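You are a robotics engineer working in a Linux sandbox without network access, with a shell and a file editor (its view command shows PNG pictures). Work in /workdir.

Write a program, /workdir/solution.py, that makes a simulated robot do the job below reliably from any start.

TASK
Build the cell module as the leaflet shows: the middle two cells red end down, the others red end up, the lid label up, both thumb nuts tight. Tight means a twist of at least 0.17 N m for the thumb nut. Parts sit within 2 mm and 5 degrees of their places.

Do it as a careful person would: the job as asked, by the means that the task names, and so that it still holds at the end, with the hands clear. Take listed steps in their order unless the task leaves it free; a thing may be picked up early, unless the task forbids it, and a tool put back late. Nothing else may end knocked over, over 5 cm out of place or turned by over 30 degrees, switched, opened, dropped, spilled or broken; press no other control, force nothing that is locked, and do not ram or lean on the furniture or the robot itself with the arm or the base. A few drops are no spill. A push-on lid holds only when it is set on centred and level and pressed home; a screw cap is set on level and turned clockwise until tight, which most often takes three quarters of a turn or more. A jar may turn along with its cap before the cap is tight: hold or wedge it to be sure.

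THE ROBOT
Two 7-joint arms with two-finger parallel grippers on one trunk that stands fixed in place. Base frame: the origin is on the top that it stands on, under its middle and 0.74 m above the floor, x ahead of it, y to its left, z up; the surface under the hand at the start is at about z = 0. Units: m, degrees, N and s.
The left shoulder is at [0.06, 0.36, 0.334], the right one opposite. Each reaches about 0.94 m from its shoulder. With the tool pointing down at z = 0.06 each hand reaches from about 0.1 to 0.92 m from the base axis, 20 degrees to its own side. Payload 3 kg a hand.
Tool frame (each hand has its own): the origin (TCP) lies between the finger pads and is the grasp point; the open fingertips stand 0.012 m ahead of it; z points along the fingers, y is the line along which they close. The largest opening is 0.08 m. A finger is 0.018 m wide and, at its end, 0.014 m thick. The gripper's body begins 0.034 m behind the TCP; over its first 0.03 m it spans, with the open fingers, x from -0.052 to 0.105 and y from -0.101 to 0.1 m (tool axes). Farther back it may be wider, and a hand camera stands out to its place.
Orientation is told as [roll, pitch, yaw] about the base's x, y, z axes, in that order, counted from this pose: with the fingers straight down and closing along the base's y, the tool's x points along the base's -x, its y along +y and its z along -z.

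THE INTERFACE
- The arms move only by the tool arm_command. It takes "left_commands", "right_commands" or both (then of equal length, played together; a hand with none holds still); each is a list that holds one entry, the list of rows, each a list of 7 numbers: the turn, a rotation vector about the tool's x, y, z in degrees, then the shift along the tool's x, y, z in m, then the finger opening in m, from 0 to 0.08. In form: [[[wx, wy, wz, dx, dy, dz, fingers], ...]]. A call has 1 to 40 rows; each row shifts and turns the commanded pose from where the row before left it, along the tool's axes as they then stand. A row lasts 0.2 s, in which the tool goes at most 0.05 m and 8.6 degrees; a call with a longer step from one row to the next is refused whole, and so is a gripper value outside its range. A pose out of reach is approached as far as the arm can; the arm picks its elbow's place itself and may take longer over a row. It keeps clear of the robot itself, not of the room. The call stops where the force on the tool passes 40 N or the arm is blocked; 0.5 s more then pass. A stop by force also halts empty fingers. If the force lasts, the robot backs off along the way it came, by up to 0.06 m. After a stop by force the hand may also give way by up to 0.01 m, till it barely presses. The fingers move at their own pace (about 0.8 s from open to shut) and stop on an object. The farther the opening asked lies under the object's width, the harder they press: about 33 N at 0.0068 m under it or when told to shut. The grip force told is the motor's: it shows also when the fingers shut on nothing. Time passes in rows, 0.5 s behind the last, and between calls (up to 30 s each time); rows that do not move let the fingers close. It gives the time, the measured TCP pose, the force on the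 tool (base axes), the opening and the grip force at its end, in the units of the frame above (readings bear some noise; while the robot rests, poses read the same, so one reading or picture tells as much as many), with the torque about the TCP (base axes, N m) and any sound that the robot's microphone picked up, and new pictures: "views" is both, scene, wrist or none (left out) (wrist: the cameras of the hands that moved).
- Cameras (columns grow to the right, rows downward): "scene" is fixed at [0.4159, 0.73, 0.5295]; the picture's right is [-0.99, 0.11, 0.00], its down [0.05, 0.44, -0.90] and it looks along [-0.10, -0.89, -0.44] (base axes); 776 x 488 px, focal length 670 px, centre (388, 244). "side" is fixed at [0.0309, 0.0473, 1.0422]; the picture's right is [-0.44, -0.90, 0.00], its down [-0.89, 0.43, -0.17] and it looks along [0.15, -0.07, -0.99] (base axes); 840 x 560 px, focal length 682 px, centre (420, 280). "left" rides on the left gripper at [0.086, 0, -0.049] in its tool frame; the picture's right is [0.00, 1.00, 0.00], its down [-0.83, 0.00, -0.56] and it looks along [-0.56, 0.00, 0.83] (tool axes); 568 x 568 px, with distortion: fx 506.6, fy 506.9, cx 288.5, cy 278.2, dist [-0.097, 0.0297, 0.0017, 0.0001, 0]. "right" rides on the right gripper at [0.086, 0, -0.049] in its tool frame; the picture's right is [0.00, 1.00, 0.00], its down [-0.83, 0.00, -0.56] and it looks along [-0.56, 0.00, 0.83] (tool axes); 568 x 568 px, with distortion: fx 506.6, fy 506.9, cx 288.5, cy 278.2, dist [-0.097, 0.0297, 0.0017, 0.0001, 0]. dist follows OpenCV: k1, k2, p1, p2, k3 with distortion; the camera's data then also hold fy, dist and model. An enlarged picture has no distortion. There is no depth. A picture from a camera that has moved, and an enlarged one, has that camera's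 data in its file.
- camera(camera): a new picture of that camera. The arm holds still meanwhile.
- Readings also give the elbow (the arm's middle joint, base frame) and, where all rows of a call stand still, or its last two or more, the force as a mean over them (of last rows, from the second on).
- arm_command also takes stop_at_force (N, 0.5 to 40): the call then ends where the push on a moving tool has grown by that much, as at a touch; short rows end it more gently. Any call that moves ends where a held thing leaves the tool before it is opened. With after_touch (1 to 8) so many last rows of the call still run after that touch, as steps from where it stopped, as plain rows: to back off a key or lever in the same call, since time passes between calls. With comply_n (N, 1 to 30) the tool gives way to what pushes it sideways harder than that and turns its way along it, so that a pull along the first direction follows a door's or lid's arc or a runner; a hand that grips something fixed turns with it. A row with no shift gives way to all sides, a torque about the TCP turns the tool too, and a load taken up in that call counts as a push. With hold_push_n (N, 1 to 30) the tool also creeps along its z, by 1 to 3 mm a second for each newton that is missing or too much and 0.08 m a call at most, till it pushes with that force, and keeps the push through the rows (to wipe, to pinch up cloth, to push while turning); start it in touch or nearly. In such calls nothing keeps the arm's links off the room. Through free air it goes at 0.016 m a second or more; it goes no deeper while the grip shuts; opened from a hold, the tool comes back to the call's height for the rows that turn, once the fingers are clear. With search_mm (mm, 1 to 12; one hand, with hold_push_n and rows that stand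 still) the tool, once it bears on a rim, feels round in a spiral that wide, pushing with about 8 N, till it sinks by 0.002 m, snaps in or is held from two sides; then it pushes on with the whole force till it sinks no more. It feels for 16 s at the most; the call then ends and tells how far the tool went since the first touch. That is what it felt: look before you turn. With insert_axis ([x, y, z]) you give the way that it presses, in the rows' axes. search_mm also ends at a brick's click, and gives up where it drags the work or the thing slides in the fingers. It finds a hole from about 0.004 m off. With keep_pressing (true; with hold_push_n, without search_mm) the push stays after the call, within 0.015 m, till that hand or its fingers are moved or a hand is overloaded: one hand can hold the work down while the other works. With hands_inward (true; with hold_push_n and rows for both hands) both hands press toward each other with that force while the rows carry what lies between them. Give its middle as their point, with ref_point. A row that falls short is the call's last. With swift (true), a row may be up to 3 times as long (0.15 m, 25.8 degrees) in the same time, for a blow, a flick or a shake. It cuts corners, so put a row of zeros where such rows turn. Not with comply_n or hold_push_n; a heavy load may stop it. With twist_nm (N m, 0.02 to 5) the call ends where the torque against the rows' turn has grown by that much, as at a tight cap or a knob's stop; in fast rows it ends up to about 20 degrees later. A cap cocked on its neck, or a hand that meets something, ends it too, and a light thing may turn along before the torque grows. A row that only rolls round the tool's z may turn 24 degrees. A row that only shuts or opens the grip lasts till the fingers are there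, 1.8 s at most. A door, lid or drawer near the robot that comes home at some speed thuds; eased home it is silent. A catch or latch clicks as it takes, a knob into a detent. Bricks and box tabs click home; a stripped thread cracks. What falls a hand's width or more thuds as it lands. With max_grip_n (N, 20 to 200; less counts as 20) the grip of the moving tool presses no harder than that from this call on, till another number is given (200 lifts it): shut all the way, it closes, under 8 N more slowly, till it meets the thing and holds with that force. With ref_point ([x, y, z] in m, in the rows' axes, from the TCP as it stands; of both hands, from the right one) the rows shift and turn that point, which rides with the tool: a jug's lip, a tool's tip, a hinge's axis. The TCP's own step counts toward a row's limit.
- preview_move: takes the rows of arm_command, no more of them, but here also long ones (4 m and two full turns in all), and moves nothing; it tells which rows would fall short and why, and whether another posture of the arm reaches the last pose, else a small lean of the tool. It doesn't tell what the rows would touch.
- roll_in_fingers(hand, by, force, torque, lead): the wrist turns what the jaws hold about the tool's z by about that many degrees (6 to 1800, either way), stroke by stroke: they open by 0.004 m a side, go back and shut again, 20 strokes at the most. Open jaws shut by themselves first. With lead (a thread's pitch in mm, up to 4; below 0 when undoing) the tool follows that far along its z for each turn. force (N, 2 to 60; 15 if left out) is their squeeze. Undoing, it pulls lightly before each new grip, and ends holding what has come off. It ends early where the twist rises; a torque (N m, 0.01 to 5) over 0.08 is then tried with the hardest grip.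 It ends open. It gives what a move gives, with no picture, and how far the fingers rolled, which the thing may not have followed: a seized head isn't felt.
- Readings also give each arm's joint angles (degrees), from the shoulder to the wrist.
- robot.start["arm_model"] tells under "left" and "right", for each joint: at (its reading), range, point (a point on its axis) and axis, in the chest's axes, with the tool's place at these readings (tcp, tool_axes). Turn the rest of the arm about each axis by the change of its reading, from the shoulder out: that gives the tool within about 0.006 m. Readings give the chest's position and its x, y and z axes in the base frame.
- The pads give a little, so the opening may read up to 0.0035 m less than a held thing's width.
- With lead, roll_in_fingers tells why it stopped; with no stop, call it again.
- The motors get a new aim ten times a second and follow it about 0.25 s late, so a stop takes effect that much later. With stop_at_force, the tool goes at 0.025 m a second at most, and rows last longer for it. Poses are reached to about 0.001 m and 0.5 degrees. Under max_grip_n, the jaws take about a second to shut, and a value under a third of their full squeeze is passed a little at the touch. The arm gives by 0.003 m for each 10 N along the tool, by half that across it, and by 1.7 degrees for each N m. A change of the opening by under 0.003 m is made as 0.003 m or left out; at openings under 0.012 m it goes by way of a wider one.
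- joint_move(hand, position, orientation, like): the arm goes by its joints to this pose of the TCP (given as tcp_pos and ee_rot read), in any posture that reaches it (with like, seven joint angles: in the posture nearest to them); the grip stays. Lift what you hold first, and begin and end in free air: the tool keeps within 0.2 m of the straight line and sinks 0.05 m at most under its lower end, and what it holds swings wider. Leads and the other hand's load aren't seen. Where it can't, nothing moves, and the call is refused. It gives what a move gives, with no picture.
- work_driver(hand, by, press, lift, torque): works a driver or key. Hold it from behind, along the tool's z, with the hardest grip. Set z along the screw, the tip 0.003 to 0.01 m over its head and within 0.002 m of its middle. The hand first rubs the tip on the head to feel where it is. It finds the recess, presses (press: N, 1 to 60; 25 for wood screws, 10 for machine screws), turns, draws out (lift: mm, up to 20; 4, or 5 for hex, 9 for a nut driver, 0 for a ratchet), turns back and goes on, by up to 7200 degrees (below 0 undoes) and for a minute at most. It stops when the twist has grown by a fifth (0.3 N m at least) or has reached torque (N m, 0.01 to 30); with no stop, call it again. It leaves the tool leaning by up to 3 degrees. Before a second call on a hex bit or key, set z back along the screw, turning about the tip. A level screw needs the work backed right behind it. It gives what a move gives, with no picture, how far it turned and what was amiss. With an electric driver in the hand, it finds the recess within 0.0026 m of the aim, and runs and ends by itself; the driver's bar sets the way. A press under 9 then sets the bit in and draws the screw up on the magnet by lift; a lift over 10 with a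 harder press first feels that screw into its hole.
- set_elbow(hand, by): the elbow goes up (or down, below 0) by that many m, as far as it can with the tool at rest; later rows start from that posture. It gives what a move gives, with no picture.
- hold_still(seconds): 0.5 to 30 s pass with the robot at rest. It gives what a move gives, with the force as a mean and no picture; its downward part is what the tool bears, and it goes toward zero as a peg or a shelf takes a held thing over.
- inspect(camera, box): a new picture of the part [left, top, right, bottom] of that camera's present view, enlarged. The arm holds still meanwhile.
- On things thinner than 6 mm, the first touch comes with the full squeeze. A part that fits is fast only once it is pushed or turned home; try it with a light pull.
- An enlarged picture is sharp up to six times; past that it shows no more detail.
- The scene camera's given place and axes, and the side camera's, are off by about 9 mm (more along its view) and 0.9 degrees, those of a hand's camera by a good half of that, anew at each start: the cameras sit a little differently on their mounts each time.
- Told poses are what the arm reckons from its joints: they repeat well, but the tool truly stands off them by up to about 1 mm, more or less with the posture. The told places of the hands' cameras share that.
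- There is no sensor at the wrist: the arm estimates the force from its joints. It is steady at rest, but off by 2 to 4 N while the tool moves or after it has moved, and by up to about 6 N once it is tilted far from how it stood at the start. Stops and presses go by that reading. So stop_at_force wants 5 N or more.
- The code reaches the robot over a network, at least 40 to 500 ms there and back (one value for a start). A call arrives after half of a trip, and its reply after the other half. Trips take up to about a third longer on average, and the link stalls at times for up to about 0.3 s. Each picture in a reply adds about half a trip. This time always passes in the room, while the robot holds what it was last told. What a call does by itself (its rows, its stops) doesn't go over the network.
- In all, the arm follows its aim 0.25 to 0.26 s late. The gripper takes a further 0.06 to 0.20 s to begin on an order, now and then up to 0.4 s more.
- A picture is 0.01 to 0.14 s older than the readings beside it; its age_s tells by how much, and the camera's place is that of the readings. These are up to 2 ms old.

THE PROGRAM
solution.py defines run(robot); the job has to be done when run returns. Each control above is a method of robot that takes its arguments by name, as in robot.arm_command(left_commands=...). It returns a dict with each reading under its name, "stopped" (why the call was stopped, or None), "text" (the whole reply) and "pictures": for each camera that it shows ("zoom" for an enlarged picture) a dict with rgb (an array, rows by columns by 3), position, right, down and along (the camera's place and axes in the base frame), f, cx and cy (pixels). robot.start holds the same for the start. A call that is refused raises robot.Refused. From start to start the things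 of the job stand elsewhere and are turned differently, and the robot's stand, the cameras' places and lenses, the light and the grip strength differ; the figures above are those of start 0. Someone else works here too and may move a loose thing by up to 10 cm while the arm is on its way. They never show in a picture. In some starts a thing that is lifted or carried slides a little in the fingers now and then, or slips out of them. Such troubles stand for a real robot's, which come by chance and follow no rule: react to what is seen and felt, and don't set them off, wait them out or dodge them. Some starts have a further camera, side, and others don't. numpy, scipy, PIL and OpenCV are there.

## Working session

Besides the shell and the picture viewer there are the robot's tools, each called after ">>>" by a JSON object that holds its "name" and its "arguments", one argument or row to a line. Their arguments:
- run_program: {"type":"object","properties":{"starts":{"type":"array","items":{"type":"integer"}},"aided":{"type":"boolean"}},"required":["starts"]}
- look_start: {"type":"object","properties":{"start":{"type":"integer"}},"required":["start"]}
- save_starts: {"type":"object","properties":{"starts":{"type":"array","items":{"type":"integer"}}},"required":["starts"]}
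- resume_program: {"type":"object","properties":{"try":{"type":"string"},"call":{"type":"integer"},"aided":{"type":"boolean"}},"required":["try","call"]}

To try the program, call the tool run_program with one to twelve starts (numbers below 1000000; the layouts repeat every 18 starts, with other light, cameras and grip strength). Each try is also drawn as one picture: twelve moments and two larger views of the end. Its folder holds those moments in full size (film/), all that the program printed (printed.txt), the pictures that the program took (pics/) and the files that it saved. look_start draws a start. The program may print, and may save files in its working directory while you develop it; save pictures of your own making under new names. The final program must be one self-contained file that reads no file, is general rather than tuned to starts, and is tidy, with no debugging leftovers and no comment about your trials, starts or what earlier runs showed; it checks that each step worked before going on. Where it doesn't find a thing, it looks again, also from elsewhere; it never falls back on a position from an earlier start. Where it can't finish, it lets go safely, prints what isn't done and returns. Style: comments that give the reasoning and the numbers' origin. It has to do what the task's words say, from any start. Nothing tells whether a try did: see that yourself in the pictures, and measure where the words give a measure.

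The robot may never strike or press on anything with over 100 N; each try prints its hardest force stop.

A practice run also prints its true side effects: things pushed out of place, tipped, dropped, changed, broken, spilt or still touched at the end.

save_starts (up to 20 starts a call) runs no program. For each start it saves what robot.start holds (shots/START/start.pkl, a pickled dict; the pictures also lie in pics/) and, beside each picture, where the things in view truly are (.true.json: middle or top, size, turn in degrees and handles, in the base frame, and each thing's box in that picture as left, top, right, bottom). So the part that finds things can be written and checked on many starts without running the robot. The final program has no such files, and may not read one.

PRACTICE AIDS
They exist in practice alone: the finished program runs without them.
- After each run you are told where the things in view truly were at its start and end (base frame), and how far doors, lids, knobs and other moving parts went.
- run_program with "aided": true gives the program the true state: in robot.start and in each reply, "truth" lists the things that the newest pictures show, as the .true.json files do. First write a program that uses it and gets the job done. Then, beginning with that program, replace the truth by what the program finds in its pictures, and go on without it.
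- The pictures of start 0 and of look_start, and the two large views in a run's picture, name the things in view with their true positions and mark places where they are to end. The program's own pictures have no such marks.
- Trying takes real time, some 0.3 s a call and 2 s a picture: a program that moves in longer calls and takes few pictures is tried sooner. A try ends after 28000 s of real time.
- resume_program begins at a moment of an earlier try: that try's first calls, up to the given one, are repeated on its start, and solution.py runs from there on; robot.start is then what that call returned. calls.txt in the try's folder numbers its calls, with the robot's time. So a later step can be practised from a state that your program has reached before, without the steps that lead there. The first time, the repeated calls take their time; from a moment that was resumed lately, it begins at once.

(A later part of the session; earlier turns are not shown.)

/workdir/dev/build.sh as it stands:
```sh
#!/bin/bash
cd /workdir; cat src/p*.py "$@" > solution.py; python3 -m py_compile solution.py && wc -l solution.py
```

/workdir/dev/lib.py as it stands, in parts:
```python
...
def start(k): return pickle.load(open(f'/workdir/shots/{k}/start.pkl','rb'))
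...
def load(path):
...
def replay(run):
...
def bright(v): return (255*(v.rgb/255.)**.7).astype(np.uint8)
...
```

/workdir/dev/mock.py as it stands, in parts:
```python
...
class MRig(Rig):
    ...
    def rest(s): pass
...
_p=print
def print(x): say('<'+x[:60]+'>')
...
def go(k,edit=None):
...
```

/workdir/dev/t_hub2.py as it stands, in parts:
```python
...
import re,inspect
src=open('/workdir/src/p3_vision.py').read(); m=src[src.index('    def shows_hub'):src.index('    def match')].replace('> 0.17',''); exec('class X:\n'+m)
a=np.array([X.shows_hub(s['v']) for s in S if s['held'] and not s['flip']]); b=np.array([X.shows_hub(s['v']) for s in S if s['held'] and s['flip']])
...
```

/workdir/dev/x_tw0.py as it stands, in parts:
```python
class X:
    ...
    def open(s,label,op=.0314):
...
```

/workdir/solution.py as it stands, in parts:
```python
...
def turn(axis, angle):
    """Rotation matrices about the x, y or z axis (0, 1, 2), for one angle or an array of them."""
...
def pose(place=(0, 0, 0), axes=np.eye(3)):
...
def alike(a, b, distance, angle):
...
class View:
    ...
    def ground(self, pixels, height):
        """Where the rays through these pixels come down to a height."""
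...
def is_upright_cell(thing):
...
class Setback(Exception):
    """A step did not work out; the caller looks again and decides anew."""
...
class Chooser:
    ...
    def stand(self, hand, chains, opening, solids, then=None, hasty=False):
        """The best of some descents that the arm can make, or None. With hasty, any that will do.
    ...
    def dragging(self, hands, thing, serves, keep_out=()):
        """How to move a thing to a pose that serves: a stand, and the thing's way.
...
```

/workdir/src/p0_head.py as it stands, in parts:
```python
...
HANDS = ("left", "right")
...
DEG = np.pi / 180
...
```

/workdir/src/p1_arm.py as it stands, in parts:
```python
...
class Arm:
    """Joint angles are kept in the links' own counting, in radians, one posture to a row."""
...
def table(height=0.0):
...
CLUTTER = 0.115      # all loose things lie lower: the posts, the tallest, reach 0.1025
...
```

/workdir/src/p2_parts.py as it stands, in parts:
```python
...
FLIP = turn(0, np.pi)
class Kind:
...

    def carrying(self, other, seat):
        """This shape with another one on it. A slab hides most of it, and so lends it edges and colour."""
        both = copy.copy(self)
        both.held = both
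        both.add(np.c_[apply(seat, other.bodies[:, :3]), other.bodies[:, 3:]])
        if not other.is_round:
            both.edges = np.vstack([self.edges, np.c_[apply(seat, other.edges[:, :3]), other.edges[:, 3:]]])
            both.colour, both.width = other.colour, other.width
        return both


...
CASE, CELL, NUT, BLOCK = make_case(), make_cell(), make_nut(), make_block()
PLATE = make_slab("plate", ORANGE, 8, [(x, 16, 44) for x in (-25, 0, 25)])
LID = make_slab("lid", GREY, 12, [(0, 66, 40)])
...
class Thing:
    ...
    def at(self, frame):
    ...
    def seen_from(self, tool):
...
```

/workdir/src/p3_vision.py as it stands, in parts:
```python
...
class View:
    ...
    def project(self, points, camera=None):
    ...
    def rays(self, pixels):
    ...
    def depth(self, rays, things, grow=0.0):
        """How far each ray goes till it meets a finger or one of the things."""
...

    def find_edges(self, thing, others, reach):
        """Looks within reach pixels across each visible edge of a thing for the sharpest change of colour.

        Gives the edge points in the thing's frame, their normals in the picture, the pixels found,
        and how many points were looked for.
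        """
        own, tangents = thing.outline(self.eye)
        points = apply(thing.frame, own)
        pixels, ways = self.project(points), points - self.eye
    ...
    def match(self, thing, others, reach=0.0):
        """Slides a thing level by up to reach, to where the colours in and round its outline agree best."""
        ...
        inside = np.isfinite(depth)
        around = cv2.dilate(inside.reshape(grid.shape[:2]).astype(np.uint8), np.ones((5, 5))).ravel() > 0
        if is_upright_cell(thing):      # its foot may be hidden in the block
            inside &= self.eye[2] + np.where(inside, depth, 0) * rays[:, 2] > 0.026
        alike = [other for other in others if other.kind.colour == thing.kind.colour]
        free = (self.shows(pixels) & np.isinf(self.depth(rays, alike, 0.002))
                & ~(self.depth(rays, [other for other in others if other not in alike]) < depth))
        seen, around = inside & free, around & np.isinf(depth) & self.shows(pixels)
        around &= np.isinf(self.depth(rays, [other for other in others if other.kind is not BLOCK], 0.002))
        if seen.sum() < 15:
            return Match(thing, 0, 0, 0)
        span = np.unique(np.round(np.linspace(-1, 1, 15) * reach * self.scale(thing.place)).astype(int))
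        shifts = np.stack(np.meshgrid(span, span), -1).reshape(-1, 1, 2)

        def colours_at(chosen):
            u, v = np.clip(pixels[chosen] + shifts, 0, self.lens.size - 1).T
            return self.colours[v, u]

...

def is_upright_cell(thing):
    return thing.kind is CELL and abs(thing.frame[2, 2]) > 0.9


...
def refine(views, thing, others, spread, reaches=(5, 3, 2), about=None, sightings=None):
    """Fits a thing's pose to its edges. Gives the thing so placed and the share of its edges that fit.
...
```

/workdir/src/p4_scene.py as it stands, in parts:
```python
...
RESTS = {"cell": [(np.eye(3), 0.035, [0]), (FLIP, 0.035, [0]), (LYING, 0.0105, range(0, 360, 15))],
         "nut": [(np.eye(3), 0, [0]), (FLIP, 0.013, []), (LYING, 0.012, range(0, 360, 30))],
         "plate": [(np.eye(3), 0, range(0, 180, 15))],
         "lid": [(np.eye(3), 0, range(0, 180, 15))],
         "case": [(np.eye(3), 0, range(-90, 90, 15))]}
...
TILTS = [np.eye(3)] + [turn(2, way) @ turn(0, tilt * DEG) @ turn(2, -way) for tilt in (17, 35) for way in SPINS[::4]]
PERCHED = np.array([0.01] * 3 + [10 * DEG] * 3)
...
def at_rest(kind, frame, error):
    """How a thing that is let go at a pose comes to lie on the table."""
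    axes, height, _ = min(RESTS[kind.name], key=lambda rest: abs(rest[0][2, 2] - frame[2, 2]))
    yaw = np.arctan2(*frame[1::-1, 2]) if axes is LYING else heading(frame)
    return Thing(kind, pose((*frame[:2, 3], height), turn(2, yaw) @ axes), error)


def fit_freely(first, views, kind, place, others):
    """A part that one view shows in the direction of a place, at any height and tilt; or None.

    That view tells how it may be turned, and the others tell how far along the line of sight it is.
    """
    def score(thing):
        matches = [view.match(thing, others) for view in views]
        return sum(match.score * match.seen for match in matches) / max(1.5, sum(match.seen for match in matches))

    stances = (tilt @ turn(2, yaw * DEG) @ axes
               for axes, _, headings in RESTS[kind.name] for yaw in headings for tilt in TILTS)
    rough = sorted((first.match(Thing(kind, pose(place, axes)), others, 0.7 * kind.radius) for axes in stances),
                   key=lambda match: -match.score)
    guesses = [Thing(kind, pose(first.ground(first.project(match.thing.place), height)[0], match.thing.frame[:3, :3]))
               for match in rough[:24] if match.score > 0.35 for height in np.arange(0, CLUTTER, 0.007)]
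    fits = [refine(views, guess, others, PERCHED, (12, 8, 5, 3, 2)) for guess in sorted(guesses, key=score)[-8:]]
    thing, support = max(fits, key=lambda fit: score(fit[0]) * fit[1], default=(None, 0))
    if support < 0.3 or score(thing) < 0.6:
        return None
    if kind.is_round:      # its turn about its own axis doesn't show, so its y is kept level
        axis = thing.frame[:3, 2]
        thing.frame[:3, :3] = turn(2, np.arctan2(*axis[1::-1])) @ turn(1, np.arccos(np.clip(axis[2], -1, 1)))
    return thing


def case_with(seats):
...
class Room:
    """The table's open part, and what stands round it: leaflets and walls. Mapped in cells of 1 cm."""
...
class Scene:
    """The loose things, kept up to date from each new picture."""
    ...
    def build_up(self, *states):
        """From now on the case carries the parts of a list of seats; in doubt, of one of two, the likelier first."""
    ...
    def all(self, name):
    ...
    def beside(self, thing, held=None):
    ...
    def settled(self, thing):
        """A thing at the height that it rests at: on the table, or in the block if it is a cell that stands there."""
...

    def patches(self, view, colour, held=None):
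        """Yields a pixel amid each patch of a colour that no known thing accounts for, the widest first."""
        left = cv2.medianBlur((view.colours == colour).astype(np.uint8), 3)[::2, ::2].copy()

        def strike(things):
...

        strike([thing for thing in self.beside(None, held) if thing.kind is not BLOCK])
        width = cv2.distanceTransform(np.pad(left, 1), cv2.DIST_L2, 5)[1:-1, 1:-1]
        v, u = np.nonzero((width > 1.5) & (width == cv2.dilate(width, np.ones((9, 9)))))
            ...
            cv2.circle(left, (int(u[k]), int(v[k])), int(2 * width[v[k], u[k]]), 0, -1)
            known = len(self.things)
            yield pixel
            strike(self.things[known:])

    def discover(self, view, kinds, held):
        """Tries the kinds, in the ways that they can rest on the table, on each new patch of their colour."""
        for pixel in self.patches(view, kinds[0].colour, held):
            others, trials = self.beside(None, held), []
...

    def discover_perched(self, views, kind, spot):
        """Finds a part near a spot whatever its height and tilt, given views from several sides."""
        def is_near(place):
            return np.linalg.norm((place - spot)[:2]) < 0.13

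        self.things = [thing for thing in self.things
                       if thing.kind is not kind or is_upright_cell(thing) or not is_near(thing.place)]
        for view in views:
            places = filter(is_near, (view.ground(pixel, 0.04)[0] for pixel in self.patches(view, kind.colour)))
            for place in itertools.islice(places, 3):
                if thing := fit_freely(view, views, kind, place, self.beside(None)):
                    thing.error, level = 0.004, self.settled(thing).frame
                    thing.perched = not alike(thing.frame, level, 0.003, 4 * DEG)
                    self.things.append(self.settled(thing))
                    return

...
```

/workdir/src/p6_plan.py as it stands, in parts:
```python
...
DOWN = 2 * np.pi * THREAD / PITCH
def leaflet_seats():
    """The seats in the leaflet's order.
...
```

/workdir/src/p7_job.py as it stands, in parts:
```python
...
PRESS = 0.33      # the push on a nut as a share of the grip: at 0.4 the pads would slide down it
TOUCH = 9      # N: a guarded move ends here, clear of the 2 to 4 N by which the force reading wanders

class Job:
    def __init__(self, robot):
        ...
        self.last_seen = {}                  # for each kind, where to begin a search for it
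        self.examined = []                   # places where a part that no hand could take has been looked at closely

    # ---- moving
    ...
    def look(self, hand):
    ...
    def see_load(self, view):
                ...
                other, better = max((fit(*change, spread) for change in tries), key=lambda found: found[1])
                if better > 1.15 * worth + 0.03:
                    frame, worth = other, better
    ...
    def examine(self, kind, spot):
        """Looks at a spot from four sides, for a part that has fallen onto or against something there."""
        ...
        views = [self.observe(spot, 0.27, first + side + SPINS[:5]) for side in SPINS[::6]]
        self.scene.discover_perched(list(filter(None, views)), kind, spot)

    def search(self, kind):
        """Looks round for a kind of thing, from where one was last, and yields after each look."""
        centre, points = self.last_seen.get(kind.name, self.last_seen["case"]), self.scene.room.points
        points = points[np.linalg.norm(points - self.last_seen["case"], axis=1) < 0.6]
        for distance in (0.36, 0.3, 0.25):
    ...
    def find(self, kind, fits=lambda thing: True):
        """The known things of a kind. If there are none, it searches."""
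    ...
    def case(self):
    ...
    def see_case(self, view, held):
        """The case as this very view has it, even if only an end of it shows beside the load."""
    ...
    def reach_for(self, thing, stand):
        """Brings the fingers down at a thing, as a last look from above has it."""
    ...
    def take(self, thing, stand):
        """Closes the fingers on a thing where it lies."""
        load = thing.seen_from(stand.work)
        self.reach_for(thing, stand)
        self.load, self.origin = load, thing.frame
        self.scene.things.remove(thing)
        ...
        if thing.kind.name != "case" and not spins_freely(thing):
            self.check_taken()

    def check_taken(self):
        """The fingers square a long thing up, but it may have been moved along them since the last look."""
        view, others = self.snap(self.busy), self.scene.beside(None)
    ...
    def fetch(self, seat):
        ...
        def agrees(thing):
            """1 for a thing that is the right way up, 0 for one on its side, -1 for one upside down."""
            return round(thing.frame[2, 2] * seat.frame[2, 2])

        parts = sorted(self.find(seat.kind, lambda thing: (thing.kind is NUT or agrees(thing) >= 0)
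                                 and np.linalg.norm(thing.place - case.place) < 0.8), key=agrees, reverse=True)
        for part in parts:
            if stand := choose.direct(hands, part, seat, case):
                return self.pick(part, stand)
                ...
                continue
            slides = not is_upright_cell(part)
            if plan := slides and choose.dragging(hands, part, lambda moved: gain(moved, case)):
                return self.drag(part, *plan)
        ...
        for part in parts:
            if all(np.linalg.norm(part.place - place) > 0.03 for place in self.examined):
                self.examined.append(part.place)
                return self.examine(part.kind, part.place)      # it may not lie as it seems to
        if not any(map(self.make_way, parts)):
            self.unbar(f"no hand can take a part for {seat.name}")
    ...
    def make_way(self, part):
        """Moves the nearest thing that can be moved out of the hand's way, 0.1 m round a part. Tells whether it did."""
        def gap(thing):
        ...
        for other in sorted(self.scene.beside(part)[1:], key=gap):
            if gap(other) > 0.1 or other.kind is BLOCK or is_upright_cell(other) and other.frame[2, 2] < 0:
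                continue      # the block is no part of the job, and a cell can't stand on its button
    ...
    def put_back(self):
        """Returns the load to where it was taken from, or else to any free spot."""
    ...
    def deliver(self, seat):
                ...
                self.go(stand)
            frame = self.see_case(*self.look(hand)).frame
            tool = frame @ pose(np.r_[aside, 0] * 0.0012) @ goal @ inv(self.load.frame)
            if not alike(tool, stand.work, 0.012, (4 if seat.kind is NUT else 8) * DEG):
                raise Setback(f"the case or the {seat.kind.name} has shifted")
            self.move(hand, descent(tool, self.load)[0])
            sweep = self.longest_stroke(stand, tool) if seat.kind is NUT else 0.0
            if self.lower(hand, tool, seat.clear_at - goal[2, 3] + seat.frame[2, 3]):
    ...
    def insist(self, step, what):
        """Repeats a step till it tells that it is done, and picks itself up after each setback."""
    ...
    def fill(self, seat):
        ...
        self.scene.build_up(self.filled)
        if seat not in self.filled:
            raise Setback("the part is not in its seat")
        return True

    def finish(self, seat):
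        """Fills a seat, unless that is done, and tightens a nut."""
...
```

```bash
cd /workdir; cp -r src bak/src_046; python3 - <<'E'
import re
def sub(f,a,b):
    s=open(f).read(); assert s.count(a)==1,(f,a,s.count(a)); open(f,'w').write(s.replace(a,b))
P='src/p2_parts.py'; S='src/p4_scene.py'; J='src/p7_job.py'
sub(P,'''    def carrying(self, other, seat):''','''    def only(self, colour):
        """The bodies of one colour."""
        some = copy.copy(self)
        some.bodies = self.bodies[self.bodies[:, 7] == colour]
        return some

    def carrying(self, other, seat):''')
sub(S,'''    axes, height, _ = min(RESTS[kind.name], key=lambda rest: abs(rest[0][2, 2] - frame[2, 2]))
''','''    upright = frame[2, 2] * (kind is not CELL or abs(frame[2, 2]) > 0.9)      # a leaning cell falls over
    axes, height, _ = min(RESTS[kind.name], key=lambda rest: abs(rest[0][2, 2] - upright))
''')
sub(S,'''    def patches(self, view, colour, held=None):
        """Yields a pixel amid each patch of a colour that no known thing accounts for, the widest first."""''',
'''    def patches(self, view, colour, known):
        """Yields a pixel amid each patch of a colour that no known thing accounts for, the widest first."""''')
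sub(S,'''        strike([thing for thing in self.beside(None, held) if thing.kind is not BLOCK])
''','''        strike([thing for thing in known if thing.kind is not BLOCK])
''')
sub(S,'''            known = len(self.things)
            yield pixel
            strike(self.things[known:])''','''            count = len(self.things)
            yield pixel
            strike(self.things[count:])''')
sub(S,'''self.patches(view, kinds[0].colour, held):''','''self.patches(view, kinds[0].colour, self.beside(None, held)):''')
sub(S,'''        def is_near(place):
            return np.linalg.norm((place - spot)[:2]) < 0.13

        self.things = [thing for thing in self.things
                       if thing.kind is not kind or is_upright_cell(thing) or not is_near(thing.place)]
        for view in views:
            places = filter(is_near, (view.ground(pixel, 0.04)[0] for pixel in self.patches(view, kind.colour)))
            for place in itertools.islice(places, 3):''','''        def is_near(place, standing=False):
            return np.linalg.norm((place - spot)[:2]) < (0.02 if standing else 0.13)

        self.things = [thing for thing in self.things
                       if thing.kind is not kind or not is_near(thing.place, is_upright_cell(thing))]
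        # It may lie on anything, so only what has its colour can account for a patch.
        known = [Thing(thing.kind.only(kind.colour), thing.frame) for thing in self.beside(None)
                 if kind.colour in thing.kind.bodies[:, 7]]
        for view in views:
            places = filter(is_near, (view.ground(pixel, 0.04)[0] for pixel in self.patches(view, kind.colour, known)))
            for place in itertools.islice(places, 3):''')

sub(J,'''TOUCH = 9 ''','''TRUSTED = 0.1      # a load that is held as it is taken to be scores 0.2 to 0.7 in a picture, and if not, about 0.03
TOUCH = 9 ''')
sub(J,'''        self.examined = []                   # places where a part that no hand could take has been looked at closely
''','''        self.examined = []                   # places that have been looked at closely
        self.misses = 0                      # how many times running the fingers have failed to take a thing
''')
sub(J,'''                if better > 1.15 * worth + 0.03:''','''                if better > max(TRUSTED, 1.15 * worth + 0.03):''')
sub(J,'''        self.scene.discover_perched(list(filter(None, views)), kind, spot)
''','''        self.scene.discover_perched(list(filter(None, views)), kind, spot)
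        self.examined.append(spot)

    def is_examined(self, place):
        return any(np.linalg.norm((place - spot)[:2]) < 0.03 for spot in self.examined)
''')
sub(J,'''        load = thing.seen_from(stand.work)
        self.reach_for(thing, stand)
''','''        load, self.misses = thing.seen_from(stand.work), self.misses + 1
        self.reach_for(thing, stand)
''')
sub(J,'''            self.check_taken()

''','''            self.check_taken()
        self.misses = 0

''')
sub(J,'''            return round(thing.frame[2, 2] * seat.frame[2, 2])

        parts = sorted(self.find(seat.kind, lambda thing: (thing.kind is NUT or agrees(thing) >= 0)
                                 and np.linalg.norm(thing.place - case.place) < 0.8), key=agrees, reverse=True)
        for part in parts:
''','''            return round(at_rest(thing.kind, thing.frame, 0).frame[2, 2] * seat.frame[2, 2])

        if self.misses > 1 and seat.kind.name in self.last_seen:      # it may not lie as it seems to
            self.misses = 0
            self.examine(seat.kind, self.last_seen[seat.kind.name])
        # A part that has fallen onto the case comes first, since it is in the way.
        parts = [part for part in self.scene.all(seat.kind.name)
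                 if part.perched and np.linalg.norm((part.place - case.place)[:2]) < 0.07]
        parts = parts or sorted(self.find(seat.kind, lambda thing: (thing.kind is NUT or agrees(thing) >= 0)
                                          and np.linalg.norm(thing.place - case.place) < 0.8), key=agrees, reverse=True)
        for part in parts:
''')
sub(J,'''            slides = not is_upright_cell(part)
            if plan := slides and choose.dragging(hands, part, lambda moved: gain(moved, case)):''','''            slides = not is_upright_cell(part)
            if plan := (slides or part.perched) and choose.dragging(hands, part, lambda moved: gain(moved, case)):''')
sub(J,'''            if all(np.linalg.norm(part.place - place) > 0.03 for place in self.examined):
                self.examined.append(part.place)
                return self.examine(part.kind, part.place)      # it may not lie as it seems to
''','''            if not self.is_examined(part.place):
                return self.examine(part.kind, part.place)
''')
sub(J,'''        """Moves the nearest thing that can be moved out of the hand's way, 0.1 m round a part. Tells whether it did."""''',
'''        """Moves the nearest thing that can be moved out of the hand's way to a part. Tells whether it did."""''')
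sub(J,'''if gap(other) > 0.1 or''','''if gap(other) > 0.08 or''')
sub(J,'''            frame = self.see_case(*self.look(hand)).frame
            tool = frame''','''            frame = self.see_case(*self.look(hand)).frame
            if self.load.trust < TRUSTED and not self.is_examined(self.origin[:3, 3]):
                self.put_back()
                self.examine(seat.kind, self.last_seen[seat.kind.name])
                raise Setback(f"the {seat.kind.name} did not lie as it seemed to")
            tool = frame''')
sub(J,'''        if seat not in self.filled:
            raise Setback("the part is not in its seat")''','''        if seat not in self.filled:
            self.examine(seat.kind, self.case().place)
            raise Setback("the part is not in its seat")''')
E
dev/build.sh; awk 'length>120' solution.py; cat dev/t_perch.py; cat dev/t_b.py | head -40; sed -n 1,200p dev/mock.py | head -120
```

```text
2448 solution.py
exec(open('/workdir/dev/lib.py').read())
V,L=from_pics('045_start318464'); st=start(8)
arms={h:Arm(h,st) for h in HANDS}; first=list(V.values())[:10]
s=Scene(arms,Room(first)); case=Thing(CASE,pose((.269,-.01,0)))
for h,ns in (('right',(57,61,64,68)),('left',(73,77,80,84))):
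    views=[V[n] for n in ns]+[v for v in first if v.lens is L[h] and v.shows(v.project(case.place),60)]
    S=[refine([v],s.home_in(v,case,[s.robot],.03).thing,[s.robot],SEATED*4,(12,8,5,3,2))[0] for v in views]
    print(h,refine(views,case,[s.robot],RESTING*(3,3,1,1,1,1),(2,3,2,2),sightings=S)[1],L[h].fix)
for v in V.values(): v.aim()
for n in list(V)[:18]: s.update(V[n])
s.build_up(leaflet_seats()[:1])
for n in (115,120,139,142,145,157): s.update(V[n])
print([(nm(t),t.place) for t in s.things])
for ns in ((115,120,142,157),(142,157,166,160),(120,142),(115,)):
    keep=list(s.things); t0=time.time(); s.discover_perched([V[n] for n in ns],CELL,np.array([.31,.195,0]))
    new=[t for t in s.things if t not in keep]; print(ns,'%.1fs'%(time.time()-t0),[(t.place,t.frame[:3,2],t.perched) for t in new]); 
    if new: found=new[0]; pickle.dump([(t.kind.name,t.frame,t.error,t.perched) for t in s.things],open('/workdir/dev/perch.pkl','wb')) if len(ns)==4 else 0
    s.things=keep
__name__='x'
exec(open('/workdir/dev/mock.py').read())
V,L=from_pics('045_start610397')
def edit(j):
    j.scene.room=Room(list(V.values())[:10],j.scene.things)
    j.filled=j.seats[:5]; j.done=list(j.filled); j.seats=j.seats; j.scene.build_up(j.filled)
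    j.scene.things=[t for t in j.scene.things if t.kind is not CELL]
    s=Scene(j.rig.arms,j.scene.room); s.things=[t for t in j.scene.things if t.kind.name=='case']
    s.build_up(j.filled); s.update(V[190],colours=(GREEN,))
    c=[t for t in s.all('cell')][0]; c.frame[:2,3]=(.388,-.594); c.error=.003
    _p(c.frame,[ (t.kind.name,t.place) for t in j.scene.things]); j.scene.things.append(c)
    _p('leaflet edge',[x for x in np.arange(.3,.6,.01) if j.scene.room.distance(np.array([[x,-.594,.005]]))[0]<0][:1])
    j.seats=j.seats; j.build=lambda:[j.insist(lambda:j.finish(s),s.name) for s in j.seats[5:]]
go(17,edit)
# dry run of the planning on the true layouts: no pictures, the arms teleport
exec(open('/workdir/dev/lib.py').read())
WALL={0:-.62,1:-.62,2:-.62,3:-.62,4:-.67,5:-.62,6:-.58,7:-.75,8:-.62,9:-.66,10:-.53,11:-.62,12:-.68,13:-.65,14:-.62,15:-.62,16:-.63,17:-1.05}
class MRoom:
    def __init__(s,k):
        t=[t for t in truth(k) if t['name']=='leaflet'][0]
        F=pose(t['centre'][:2]+[0],turn(2,(t['yaw']+90)*DEG))@pose((-.0965,0,0),turn(1,30*DEG))
        s.solids=[box((0,-.22,0),(.14,.22,.32),.008,F),box((.68,-3,-1),(3,3,3),.015),box((-3,-3,-1),(3,WALL[k],3),.015),box((-3,.62,-1),(3,3,3),.015)]
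        P=np.stack(np.meshgrid(np.arange(0,.68,.01),np.arange(-1.1,.7,.01),[0],indexing='ij'),-1).reshape(-1,3)
        s.points=P[least_gap(s.solids,P[:,None],np.zeros(1))>.05]
class MRig(Rig):
    def __init__(s,st):
        s.arms={h:Arm(h,st) for h in HANDS}; s.q={h:PARKS[0].copy() for h in HANDS}; s.aim={h:s.tool(h) for h in HANDS}; s.opening=dict.fromkeys(HANDS,.08); s.n=0
    def tool(s,h): return s.arms[h].frames(s.q[h])[-1]
    def joints(s,h): return s.q[h]
    def width(s,h): return s.opening[h] or (s.job.load.width if s.job.load else NUT.width)
    def rest(s): pass
    def reaches(s,h,p): return True

    def play(s,h,poses,**k):
        for p in poses: s.q[h]=s.arms[h].follow(s.q[h][None],p)[0]
        s.aim[h]=p
        if s.arms[h].slack(s.q[h])<0: say('LIMIT')
    def swing(s,h,path):
        s.q[h]=path[-1]; s.aim[h]=s.tool(h); s.n+=len(path)-1
OUT=[]
def say(x): OUT.append(x)
_p=print
def print(x): say('<'+x[:60]+'>')
class MJob(Job):
    def __init__(s,k,edit=None):
        class R: start=start(k)
        Job.__init__(s,R); s.rig=MRig(R.start); s.rig.job=s; s.scene=Scene(s.rig.arms,MRoom(k)); s.choose=Chooser(s.rig,s.scene); s.hands=list(HANDS)
        T=[]
        for t in truth(k):
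            if t['name'] in KINDS:
                x=true_thing(t); x.error=.003
                if x.kind is CELL and 60<t['tilt']<120: x.frame=pose(x.place,turn(2,t['yaw']*DEG)@LYING)
                if not any(o.kind is x.kind and np.linalg.norm(o.place-x.place)<.005 for o in T): T.append(x)
        if not any(x.kind is BLOCK for x in T): say('(noblock)')
        s.scene.things=T; s.last_seen['case']=np.array([.25,0,0])
        if edit: edit(s)
    def survey(s): return True
    def check_taken(s): pass
    def examine(s,k,p): say("EXAM")
    def look(s,h): return None,None
    def see_case(s,v,h): return s.case()
    def sits(s,seat):
        if not s.observe(s.case().place+UP*.07,.2,SPINS[::2],np.array([-15,0,20])*DEG) and 0: say('noview')
        return True
    def take(s,t,st):
        w=st.work; lean=round(np.arcsin(np.clip(w[2,0],-1,1))/DEG); off=t.seen_from(w).place[0]*1e3
        say(st.hand[0]+':'+nm(t).replace('cell','')+('/%d'%lean if lean else '')+('@%.0f'%off if t.kind in SLABS and abs(off)>5 else '')); Job.take(s,t,st)
    def drag(s,t,st,w): say('DRAG(%.0f,%.0f,%.0f)'%(*(w[-1]-t.frame)[:2,3]*100,(heading(w[-1])-heading(t.frame))/DEG)); Job.drag(s,t,st,w)
    def push(s,t,st,w): say("PUSH%s(%.0f,%.0f)"%(st.hand[0],*w[:2,3]*100)); Job.push(s,t,st,w)
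    def wind(s,h,seat,start,a,press=0,force=0): s.rig.now={h+'_grip_force':30}; Job.wind(s,h,seat,start,a,press); return True
    def follow_spin(s,h,seat): return 0
    def set_down(s,st): say('SET'); Job.set_down(s,st)
_ex=Planner.explore
def ex(s,*a):
    t=time.time(); r=_ex(s,*a); say('x' if r else 'X'); return r
Planner.explore=ex
def go(k,edit=None):
    OUT.clear(); t0=time.time(); j=MJob(k,edit)
    try: j.build(); j.withdraw(); r='OK'
    except GiveUp as e: r='GIVEUP '+str(e)
    _p(k,r,'%.0fs'%(time.time()-t0),'jm',j.rig.n,' '.join(OUT)[-int(sys.argv[2]) if sys.argv[2:] and sys.argv[2].isdigit() else -420:],flush=True); return j
def from_run(run,idx=-1):
    D,L=replay(run); d=D[idx]; j=MJob(int(run.split('start')[1])%18); j.scene.room=Room([x['v'] for x in D[:10]],D[19]['T']); j.scene.things=d['T']
    j.filled=j.seats[:d['filled']]; j.done=list(j.filled)
    for s in j.filled: s.turned=DOWN
    j.scene.build_up(j.filled); return j,D
if __name__=='__main__':
    for k in eval(sys.argv[1]): go(k)
```

```bash
cd /workdir; grep -h -E "EXAMINE|DROP|LOST" runs/046_start8/log.txt | cut -c1-210 | tail -32; grep -n "def replay" -A22 dev/lib.py
```

```text
[180|40] DROP cell tool (273.0,165.6,188.2) from (344.1,239.0,41.0) now (74.0,253.0,11.0) t90
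[275|142] EXAMINE cell (75.7,252.3) #26 [('(74.9,252.6,10.5)', '90', False, ' err(0.9,-0.4,-0.5) tilt 90')]
LOST cell 2 no hand can take a part for cell 2
[333|227] DROP cell tool (293.2,199.6,187.6) from (286.5,198.4,41.0) now (223.0,272.0,11.0) t90 (74.0,253.0,11.0) t90
[401|235] DROP cell tool (319.5,233.2,187.8) from (335.9,190.1,41.0) now (223.0,272.0,11.0) t90 (74.0,253.0,11.0) t90
[487|242] DROP cell tool (279.0,235.1,188.2) from (319.8,235.0,41.0) now (223.0,272.0,11.0) t90 (74.0,253.0,11.0) t90
LOST cell 5 cell 5 failed again and again
[1645|407] DROP cell tool (280.6,-190.4,188.6) from (180.2,149.8,35.0) now (74.0,253.0,11.0) t90 (307.0,-20.0,54.0) t90
LOST cell 6 no hand can take a part for cell 6
[1777|580] DROP plate tool (263.2,39.9,204.1) from (150.0,-145.5,-0.3) now (280.0,69.0,15.0) t11
[2148|655] DROP lid tool (313.1,-157.9,139.4) from (285.1,-169.6,-0.2) now (286.0,-167.0,6.0) t0
[2219|663] DROP nut tool (382.4,-35.0,139.4) from (399.2,-23.3,0.0) now (303.0,77.0,7.0) t0 (382.0,-35.0,7.0) t0
[2334|677] DROP nut tool (284.8,-33.8,139.3) from (400.6,-39.8,-0.0) now (229.0,-16.0,105.0) t0 (253.0,-26.0,101.0) t180
[2406|696] EXAMINE nut (278.5,-15.3) #220 []
[2432|697] EXAMINE nut (310.7,194.1) #224 []
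[2626|738] EXAMINE nut (278.3,-15.3) #245 []
[2650|739] EXAMINE nut (311.3,193.7) #249 []
[2869|781] EXAMINE nut (278.1,-15.0) #274 []
[2898|782] EXAMINE nut (311.3,193.9) #278 []
LOST nut 2 no nut was found
55:def replay(run):
56-    D,L=balanced(f'/workdir/runs/{run}/data.pkl')
57-    for h in L: L[h].fix=D[-1]['fix'][h]
58-    for d in D:
59-        d['v'].aim(); d['T']=[Thing(assembled(d['nb']) if n=='case' else BYNAME[n],f,e,t) for n,f,e,t in d['things']]
60-        d['L']=d['load'] and Thing(BYNAME[d['load'][0]],d['load'][1])
61-    return D,L
62-def bright(v): return (255*(v.rgb/255.)**.7).astype(np.uint8)
63-def crop(im,c,r,s=1):
64-    c=np.clip(np.round(c).astype(int),r,np.array(im.shape[1::-1])//s-r); return im[(c[1]-r)*s:(c[1]+r)*s,(c[0]-r)*s:(c[0]+r)*s]
65-def from_pics(run):
66-    """Views of a plain run, from its pictures; the lenses are uncalibrated."""
67-    L,V={},{}
68-    for f in sorted(glob.glob(f'/workdir/runs/{run}/pics/*.png'),key=lambda f:int(f.split('/')[-1].split('_')[0])):
69-        n,h=f.split('/')[-1][:-4].split('_')[:2]
70-        if h not in HANDS or int(n)==0: continue
71-        p=json.load(open(f[:-4]+'.json')); p['rgb']=cv2.imread(f)[:,:,::-1].copy()
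72-        L.setdefault(h,Lens(p))
73-        ax=Rotation.from_matrix(np.stack([p[k] for k in ('right','down','along')],1)).as_matrix()
74-        V[int(n)]=View(p,pose(p['position'],ax)@inv(MOUNT),.08,L[h])
75-    first=list(V.values())[:10]
76-    for h in L: L[h].balance([v for v in first if v.lens is L[h]])
77-    return V,L
```

```bash
cd /workdir; (timeout 200 python3 dev/t_perch.py | tail -4) & (timeout 300 python3 dev/t_b.py | tail -1; timeout 200 python3 dev/mock.py "[0,8]"); wait
```

```text
17 GIVEUP cell 6 failed again and again 25s jm 114 as it seemed to; trying again> r:L/-20 SET EXAM <cell 6: the cell did not lie as it seemed to; trying again> r:L/-20 SET EXAM <cell 6: the cell did not lie as it seemed to; trying again> r:L/-20 SET EXAM <cell 6: the cell did not lie as it seemed to; trying again> r:L/-20 SET EXAM <cell 6: the cell did not lie as it seemed to; trying again> r:L/-20 SET EXAM <cell 6: the cell did not lie as it seemed to; trying again>
0 GIVEUP cell 1 failed again and again 27s jm 87 he cell did not lie as it seemed to; trying again> l:D SET EXAM <cell 1: the cell did not lie as it seemed to; trying again> r:D SET EXAM <cell 1: the cell did not lie as it seemed to; trying again> l:D SET EXAM <cell 1: the cell did not lie as it seemed to; trying again> r:D SET EXAM <cell 1: the cell did not lie as it seemed to; trying again> l:D SET EXAM <cell 1: the cell did not lie as it seemed to; trying again>
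8 GIVEUP cell 1 failed again and again 23s jm 60 he cell did not lie as it seemed to; trying again> r:D SET EXAM <cell 1: the cell did not lie as it seemed to; trying again> r:D SET EXAM <cell 1: the cell did not lie as it seemed to; trying again> r:D SET EXAM <cell 1: the cell did not lie as it seemed to; trying again> r:D SET EXAM <cell 1: the cell did not lie as it seemed to; trying again> r:D SET EXAM <cell 1: the cell did not lie as it seemed to; trying again>
(115, 120, 142, 157) 14.0s [(array([0.313, 0.256, 0.034]), array([ 0.871, -0.491, -0.003]), True)]
(142, 157, 166, 160) 15.6s [(array([0.313, 0.256, 0.033]), array([ 0.872, -0.49 ,  0.001]), True)]
(120, 142) 17.8s [(array([0.313, 0.256, 0.034]), array([ 0.868, -0.497,  0.003]), True)]
(115,) 11.2s []
```

```bash
cd /workdir; sed -i 's/    def look(s,h): return None,None/    def look(s,h):\n        if s.load: s.load.trust=1\n        return None,None/; s/    def examine(s,k,p): say("EXAM")/    def examine(s,k,p): say("EXAM"); s.examined.append(p)/' dev/mock.py
cat > dev/t_p2.py <<'E'
exec(open('/workdir/dev/lib.py').read())
D,L=replay('046_start8'); arms={h:Arm(h,start(8)) for h in HANDS}
room=Room([x['v'] for x in D[:10]],D[19]['T'])
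def t(idx,kind,spot):
    s=Scene(arms,room); s.things=list(D[idx[-1]]['T']); keep=list(s.things); t0=time.time()
    s.discover_perched([D[i]['v'] for i in idx],kind,np.array([*spot,.03]))
    print(idx,kind.name,'%.0fs'%(time.time()-t0),[(np.round(x.place*1e3,1),round(np.arccos(x.frame[2,2])/DEG),x.perched) for x in s.things if x not in keep],flush=True)
t([216,217,218,219],NUT,(.2785,-.0153)); t([241,242,243,244],NUT,(.2785,-.0153)); t([220,221,222,223],NUT,(.3107,.194))
for k in (CELL,PLATE,LID): t([216,217,218,219],k,(.2785,-.0153))
E
(timeout 300 python3 dev/t_p2.py) & (timeout 300 python3 dev/t_b.py | tail -1; timeout 200 python3 dev/mock.py "[0,8]"); wait; awk '/STAGE cell 6/{f=1} f{print; n++} n>22{exit}' runs/046_start8/log.txt | cut -c1-200
```

```text
17 OK 51s jm 42 DRAG(-5,-6,0) r:case DRAG(-21,-16,0) r:L/-10 r:L/-20 r:plate/50@-13 SET r:plate r:lid/10 r:nut DRAG(5,-2,0) r:nut/10 r:nut
[216, 217, 218, 219] nut 67s [(array([228.6, -16.3, 116.8]), 99, True)]
0 OK 35s jm 74 DRAG(10,-6,-30) l:case r:D l:D r:U/-10 x r:U r:U l:U DRAG(1,3,-60) l:case l:plate@-30 l:lid l:nut DRAG(0,1,0) l:nut/-10 l:nut
8 OK 27s jm 64 r:D r:D r:U/-20 r:U r:U r:U PUSHl(-8,5) l:plate@-30 x x l:lid l:nut DRAG(9,0,0) l:nut/-10 l:nut
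[241, 242, 243, 244] nut 131s [(array([229.1, -16.3,  99.1]), 1, True)]
[220, 221, 222, 223] nut 0s []
[216, 217, 218, 219] cell 29s [(array([311.4, -12.5, 105.9]), 86, True)]
STAGE cell 6 [ 281. -190.  188.]
      ['heard: thud']
cell 6: the cell is not in the fingers; trying again
[1645|407] DROP cell tool (280.6,-190.4,188.6) from (180.2,149.8,35.0) now (74.0,253.0,11.0) t90 (307.0,-20.0,54.0) t90
[1649|484] MAKE_WAY False
[1649|558] MAKE_WAY False
LOST cell 6 no hand can take a part for cell 6
[1682|568] PUSH plate (127.8,-213.2,-0.0) left yaw -123 lean -10 q[-63, 27, -14, -115, -2, 148, 94] (-75.6,48.8)
[1719|570] PICK plate (58.8,-168.0,-0.2) left yaw -33 lean 0 q[-15, 58, -81, -129, 69, 116, -59] hold (-30.0,0.0,14.0) #156
      path left 5
the plate: the plate is not where it was; trying again
[1742|576] PICK plate (149.8,-145.6,-0.2) left yaw -38 lean 0 q[-82, 12, 2, -135, -1, 147, 4] hold (0.0,-0.0,14.0) #157
      path left 7
[1768|580]   taken 0.00 0.00 0.0 #158
[1768|580]   held w 0.0531 39.3
      left a move was stopped: stopped (left hand): the held thing left the tool; the commanded pose  [-15, -23, -46, -157, -25, 138, 48] [16, -43, -64, -171, -56, 132, 88]
the plate: a move was stopped: stopped (left hand): the held thing left the tool; the commanded pose is now the measured one; trying again
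[1777|580] DROP plate tool (263.2,39.9,204.1) from (150.0,-145.5,-0.3) now (280.0,69.0,15.0) t11
[1792|586]   case (270.3,-9.3) 0.2  err(0.3,-0.3,0.1) tilt 0 dyaw 0.2
[1797|588]   case (270.5,-9.2) 0.1  err(0.5,-0.2,-0.1) tilt 0 dyaw 0.1
[1801|590]   case (270.6,-9.3) 0.1  err(0.6,-0.3,0.1) tilt 0 dyaw 0.1
[1801|590]   sits the plate False 0 #162
the plate: the part is not in its seat; trying again
```

```bash
cd /workdir; cat > dev/t_p3.py <<'E'
exec(open('/workdir/dev/lib.py').read())
D,L=replay('046_start8')
ims=[bright(D[i]['v']) for i in (216,217,218,219)]
cv2.imwrite('v/m.png',np.vstack([np.hstack(ims[:2]),np.hstack(ims[2:])])[:,:,::-1])
print([(t.kind.name,np.round(t.place*1e3),len(t.kind.bodies)) for t in D[219]['T']], D[219]['filled'])
print([(x['name'],x['centre'],x.get('tilt')) for x in D[219]['truth']])
E
python3 dev/t_p3.py; grep -n "def assembled" -A8 dev/lib.py
```

```text
[('block', array([311., 194.,  -0.]), 1), ('case', array([279., -16.,  -0.]), 29), ('cell', array([ 76., 251.,  10.]), 4)] 6
[('cell case', [0.278, -0.015, 0.051], 0), ('battery cell', [0.253, -0.028, 0.039], 0), ('battery cell', [0.309, -0.011, 0.104], 91), ('battery cell', [0.074, 0.253, 0.011], 90), ('battery cell', [0.278, -0.028, 0.039], 180), ('battery cell', [0.314, -0.025, 0.054], 90), ('battery cell', [0.252, -0.003, 0.039], 0), ('contact plate', [0.279, -0.015, 0.078], 0), ('module lid', [0.277, -0.015, 0.088], 0), ('thumb nut', [0.229, -0.016, 0.105], 0), ('thumb nut', [0.253, -0.026, 0.101], 180), ('cell block', [0.31, 0.195, 0.012], 0), ('leaflet', [0.61, 0.048, 0.133], 0)]
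49:def assembled(nb):
50-    k=CASE
51-    for s in leaflet_seats():
52-        if len(k.bodies)>=nb: break
53-        k=k.carrying(s.kind,s.frame)
54-    return k
55-def replay(run):
56-    D,L=balanced(f'/workdir/runs/{run}/data.pkl')
57-    for h in L: L[h].fix=D[-1]['fix'][h]
```

View /workdir/v/m.png

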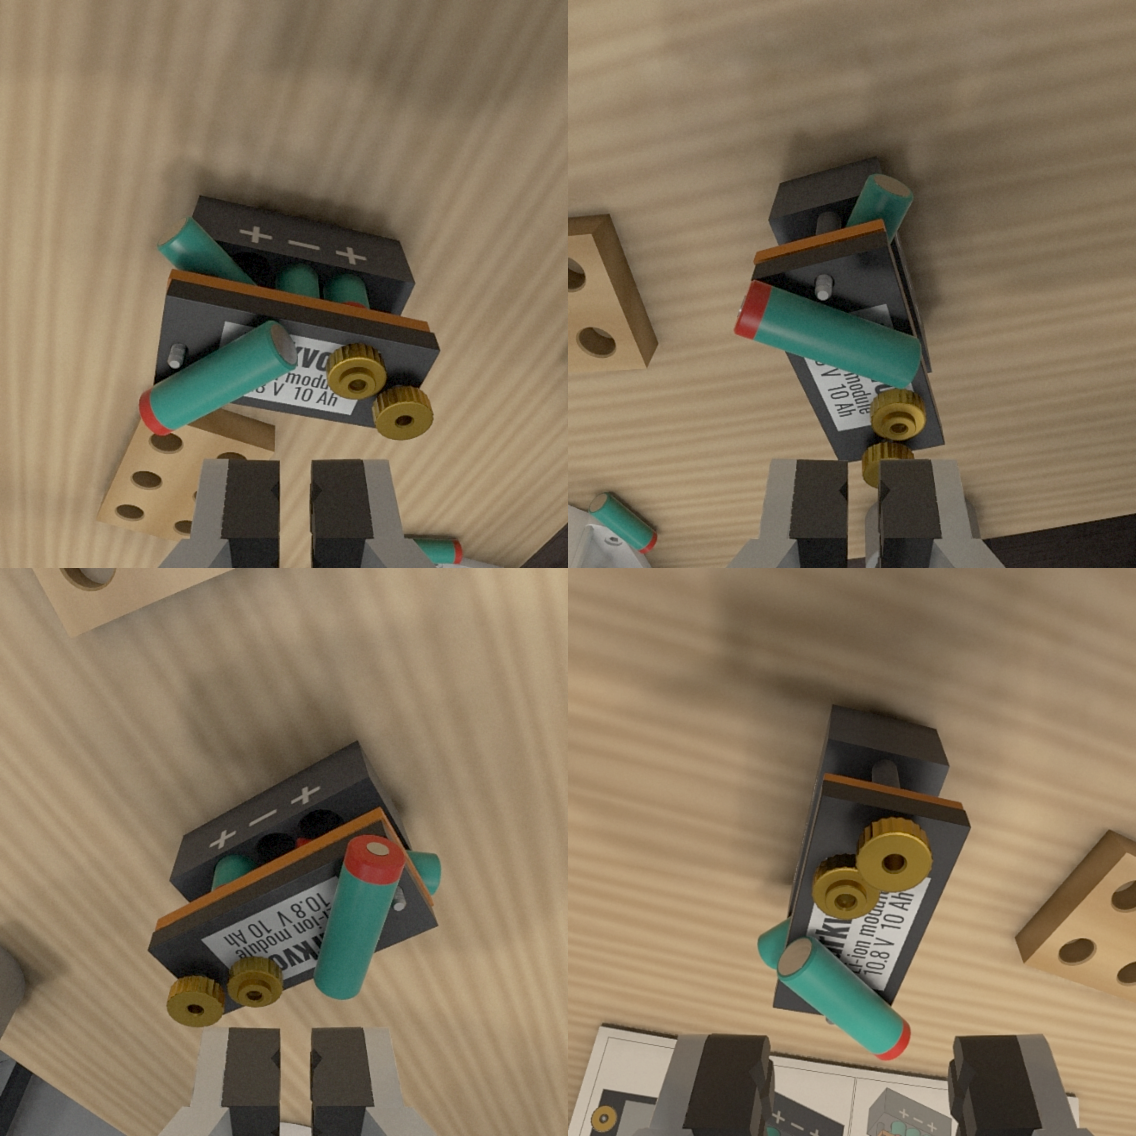

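```bash
cd /workdir; python3 - <<'E'
s=open('dev/t_p2.py').read()
s=s.replace("keep=list(s.things); t0","keep=list(s.things); SS=leaflet_seats(); SS[8].turned=4.7\n    for c in s.all('case'): c.kind=case_with(SS[:9]) if idx[0]>200 else c.kind\n    t0")
s=s[:s.index("t([216")]+"""
if sys.argv[1]=='a': t([216,217,218,219],NUT,(.2785,-.0153))
else: t([241,242,243,244],NUT,(.2785,-.0153))
"""
open('dev/t_p2.py','w').write(s)
E
timeout 400 python3 dev/t_p2.py a & timeout 400 python3 dev/t_p2.py b; wait
```

```text
[216, 217, 218, 219] nut 16s []
[241, 242, 243, 244] nut 52s []
```

```bash
cd /workdir; grep -n "^CLUTTER" src/*; python3 - <<'E'
def sub(f,a,b):
    s=open(f).read(); assert s.count(a)==1,(f,a,s.count(a)); open(f,'w').write(s.replace(a,b))
S='src/p4_scene.py'
sub(S,'''        known = [Thing(thing.kind.only(kind.colour), thing.frame) for thing in self.beside(None)
                 if kind.colour in thing.kind.bodies[:, 7]]
        for view in views:
            places = filter(is_near, (view.ground(pixel, 0.04)[0] for pixel in self.patches(view, kind.colour, known)))
            for place in itertools.islice(places, 3):
                if thing := fit_freely(view, views, kind, place, self.beside(None)):''','''        others = self.beside(None)
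        known = [Thing(thing.kind.only(kind.colour), thing.frame) for thing in others
                 if kind.colour in thing.kind.bodies[:, 7]]
        for view in views:
            places = (view.in_front(pixel, others) for pixel in self.patches(view, kind.colour, known))
            for place in itertools.islice(filter(is_near, places), 3):
                if thing := fit_freely(view, views, kind, place, others):''')
sub('src/p3_vision.py','''    def find_edges(self''','''    def in_front(self, pixel, things):
        """A place on a pixel's ray, 0.02 m short of the first thing that it meets, or 0.04 m above the table."""
        ray = self.rays(pixel)
        return self.eye + ray[0] * min(self.depth(ray, things)[0] - 0.02, (0.04 - self.eye[2]) / ray[0, 2])

    def find_edges(self''')
E
dev/build.sh; timeout 400 python3 dev/t_p2.py a & timeout 400 python3 dev/t_p2.py b; wait
```

```text
src/p1_arm.py:173:CLUTTER = 0.115      # all loose things lie lower: the posts, the tallest, reach 0.1025
2454 solution.py
[216, 217, 218, 219] nut 42s [(array([249. , -30.4,  92.4]), 47, True)]
[241, 242, 243, 244] nut 80s [(array([250.3, -27.8,  85.2]), 80, True)]
```

```bash
cd /workdir; python3 - <<'E'
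def sub(f,a,b):
    s=open(f).read(); assert s.count(a)==1,(f,a,s.count(a)); open(f,'w').write(s.replace(a,b))
S='src/p4_scene.py'; V='src/p3_vision.py'; P='src/p2_parts.py'
sub(P,'''    def only(self, colour):
        """The bodies of one colour."""
        some = copy.copy(self)
        some.bodies = self.bodies[self.bodies[:, 7] == colour]
        return some

''','')
sub(V,'''def is_upright_cell(thing):''','''def tinted(things, colour):
    """What some things have of one colour."""
    kinds = [copy.copy(thing.kind) for thing in things]
    for kind in kinds:
        kind.bodies = kind.bodies[kind.bodies[:, 7] == colour]
    return [Thing(kind, thing.frame) for kind, thing in zip(kinds, things) if len(kind.bodies)]


def is_upright_cell(thing):''')
sub(V,'''        around &= np.isinf(self.depth(rays, [other for other in others if other.kind is not BLOCK], 0.002))
''','''        # What a perched thing lies on serves as its background, as the table and the block do otherwise.
        beside = tinted(others, thing.kind.colour) if thing.perched else [o for o in others if o.kind is not BLOCK]
        around &= np.isinf(self.depth(rays, beside, 0.002))
''')
sub(S,'''        known = [Thing(thing.kind.only(kind.colour), thing.frame) for thing in others
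                 if kind.colour in thing.kind.bodies[:, 7]]
''','''        known = tinted(others, kind.colour)
''')
sub(S,'''    stances = (tilt @ turn(2, yaw * DEG) @ axes
               for axes, _, headings in RESTS[kind.name] for yaw in headings for tilt in TILTS)
    rough = sorted((first.match(Thing(kind, pose(place, axes)), others, 0.7 * kind.radius) for axes in stances),
                   key=lambda match: -match.score)
    guesses = [Thing(kind, pose(first.ground(first.project(match.thing.place), height)[0], match.thing.frame[:3, :3]))
''','''    stances = (Thing(kind, pose(place, tilt @ turn(2, yaw * DEG) @ axes), perched=True)
               for axes, _, headings in RESTS[kind.name] for yaw in headings or [0] for tilt in TILTS)
    rough = sorted((first.match(thing, others, 0.7 * kind.radius) for thing in stances), key=lambda match: -match.score)
    guesses = [match.thing.at(pose(first.ground(first.project(match.thing.place), height)[0], match.thing.frame[:3, :3]))
''')
sub(S,'''                    thing.error, level = 0.004, self.settled(thing).frame
                    thing.perched = not alike(thing.frame, level, 0.003, 4 * DEG)
                    self.things.append(self.settled(thing))
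''','''                    level = self.settled(Thing(kind, thing.frame, 0.004))
                    is_level = alike(thing.frame, level.frame, 0.003, 4 * DEG)
                    self.things.append(level if is_level else replace(thing, error=0.004))
''')
E
dev/build.sh; awk 'length>120' solution.py; timeout 400 python3 dev/t_p2.py a & timeout 400 python3 dev/t_p2.py b; wait
```

```text
2456 solution.py
    guesses = [match.thing.at(pose(first.ground(first.project(match.thing.place), height)[0], match.thing.frame[:3, :3]))
[241, 242, 243, 244] nut 25s [(array([253. , -26.5,  90.3]), 1, True)]
[216, 217, 218, 219] nut 27s [(array([253.4, -26.8,  90. ]), 0, True)]
```

```bash
cd /workdir; python3 - <<'E'
def sub(f,a,b):
    s=open(f).read(); assert s.count(a)==1,(f,a,s.count(a)); open(f,'w').write(s.replace(a,b))
sub('src/p4_scene.py','''    guesses = [match.thing.at(pose(first.ground(first.project(match.thing.place), height)[0], match.thing.frame[:3, :3]))
               for match in rough[:24] if match.score > 0.35 for height in np.arange(0, CLUTTER, 0.007)]''',
'''    guesses = [thing.at(pose(first.ground(first.project(thing.place), height)[0], thing.frame[:3, :3]))
               for thing in (match.thing for match in rough[:24] if match.score > 0.35)
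               for height in np.arange(0, CLUTTER, 0.007)]''')
E
dev/build.sh; cat > dev/t_p4.py <<'E'
__name__='x'
exec(open('/workdir/dev/mock.py').read())
D,L=replay('046_start8'); SS=leaflet_seats(); SS[8].turned=4.7
T=[t for t in D[219]['T']]; c=[t for t in T if t.kind.name=='case'][0]; c.kind=case_with(SS[:9]); V=[D[i]['v'] for i in (216,217,218,219)]
for f in (pose((.253,-.026,.1065),FLIP),pose((.253,-.026,.090))):
    t,s=refine(V,Thing(NUT,f,perched=True),T,PERCHED,(12,8,5,3,2)); _p(t.place,t.frame[2,2],s,[round(v.match(t,T).score,2) for v in V])
for f in (pose((.253,-.026,.090)),pose((.253,-.026,.1065),FLIP),pose((.285,-.026,.090))):
  def edit(j):
    j.filled=j.seats[:9]; j.done=list(j.filled); j.seats[8].turned=DOWN; j.scene.build_up(j.filled)
    j.scene.things=[t for t in j.scene.things if t.kind.name in('case','block')]+[Thing(NUT,f,.004,perched=True)]
    j.scene.all('case')[0].frame=c.frame
    j.build=lambda:[j.insist(lambda:j.finish(s),s.name) for s in j.seats[9:]]
  go(8,edit)
E
timeout 500 python3 dev/t_p4.py
```

```text
2457 solution.py
[ 0.254 -0.027  0.106] -0.9998401122691597 0.463302752293578 [np.float64(0.85), np.float64(0.94), np.float64(0.92), np.float64(0.79)]
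[ 0.253 -0.027  0.09 ] 0.9999934327139478 0.5373134328358209 [np.float64(0.87), np.float64(0.91), np.float64(0.91), np.float64(0.78)]
8 OK 5s jm 13 DRAG(2,-10,0) l:nut/10 l:nut
8 OK 26s jm 21 l:nut/-22 SET l:nut/-22 SET l:nut
8 OK 6s jm 11 DRAG(2,-10,0) l:nut/20 r:nut
```

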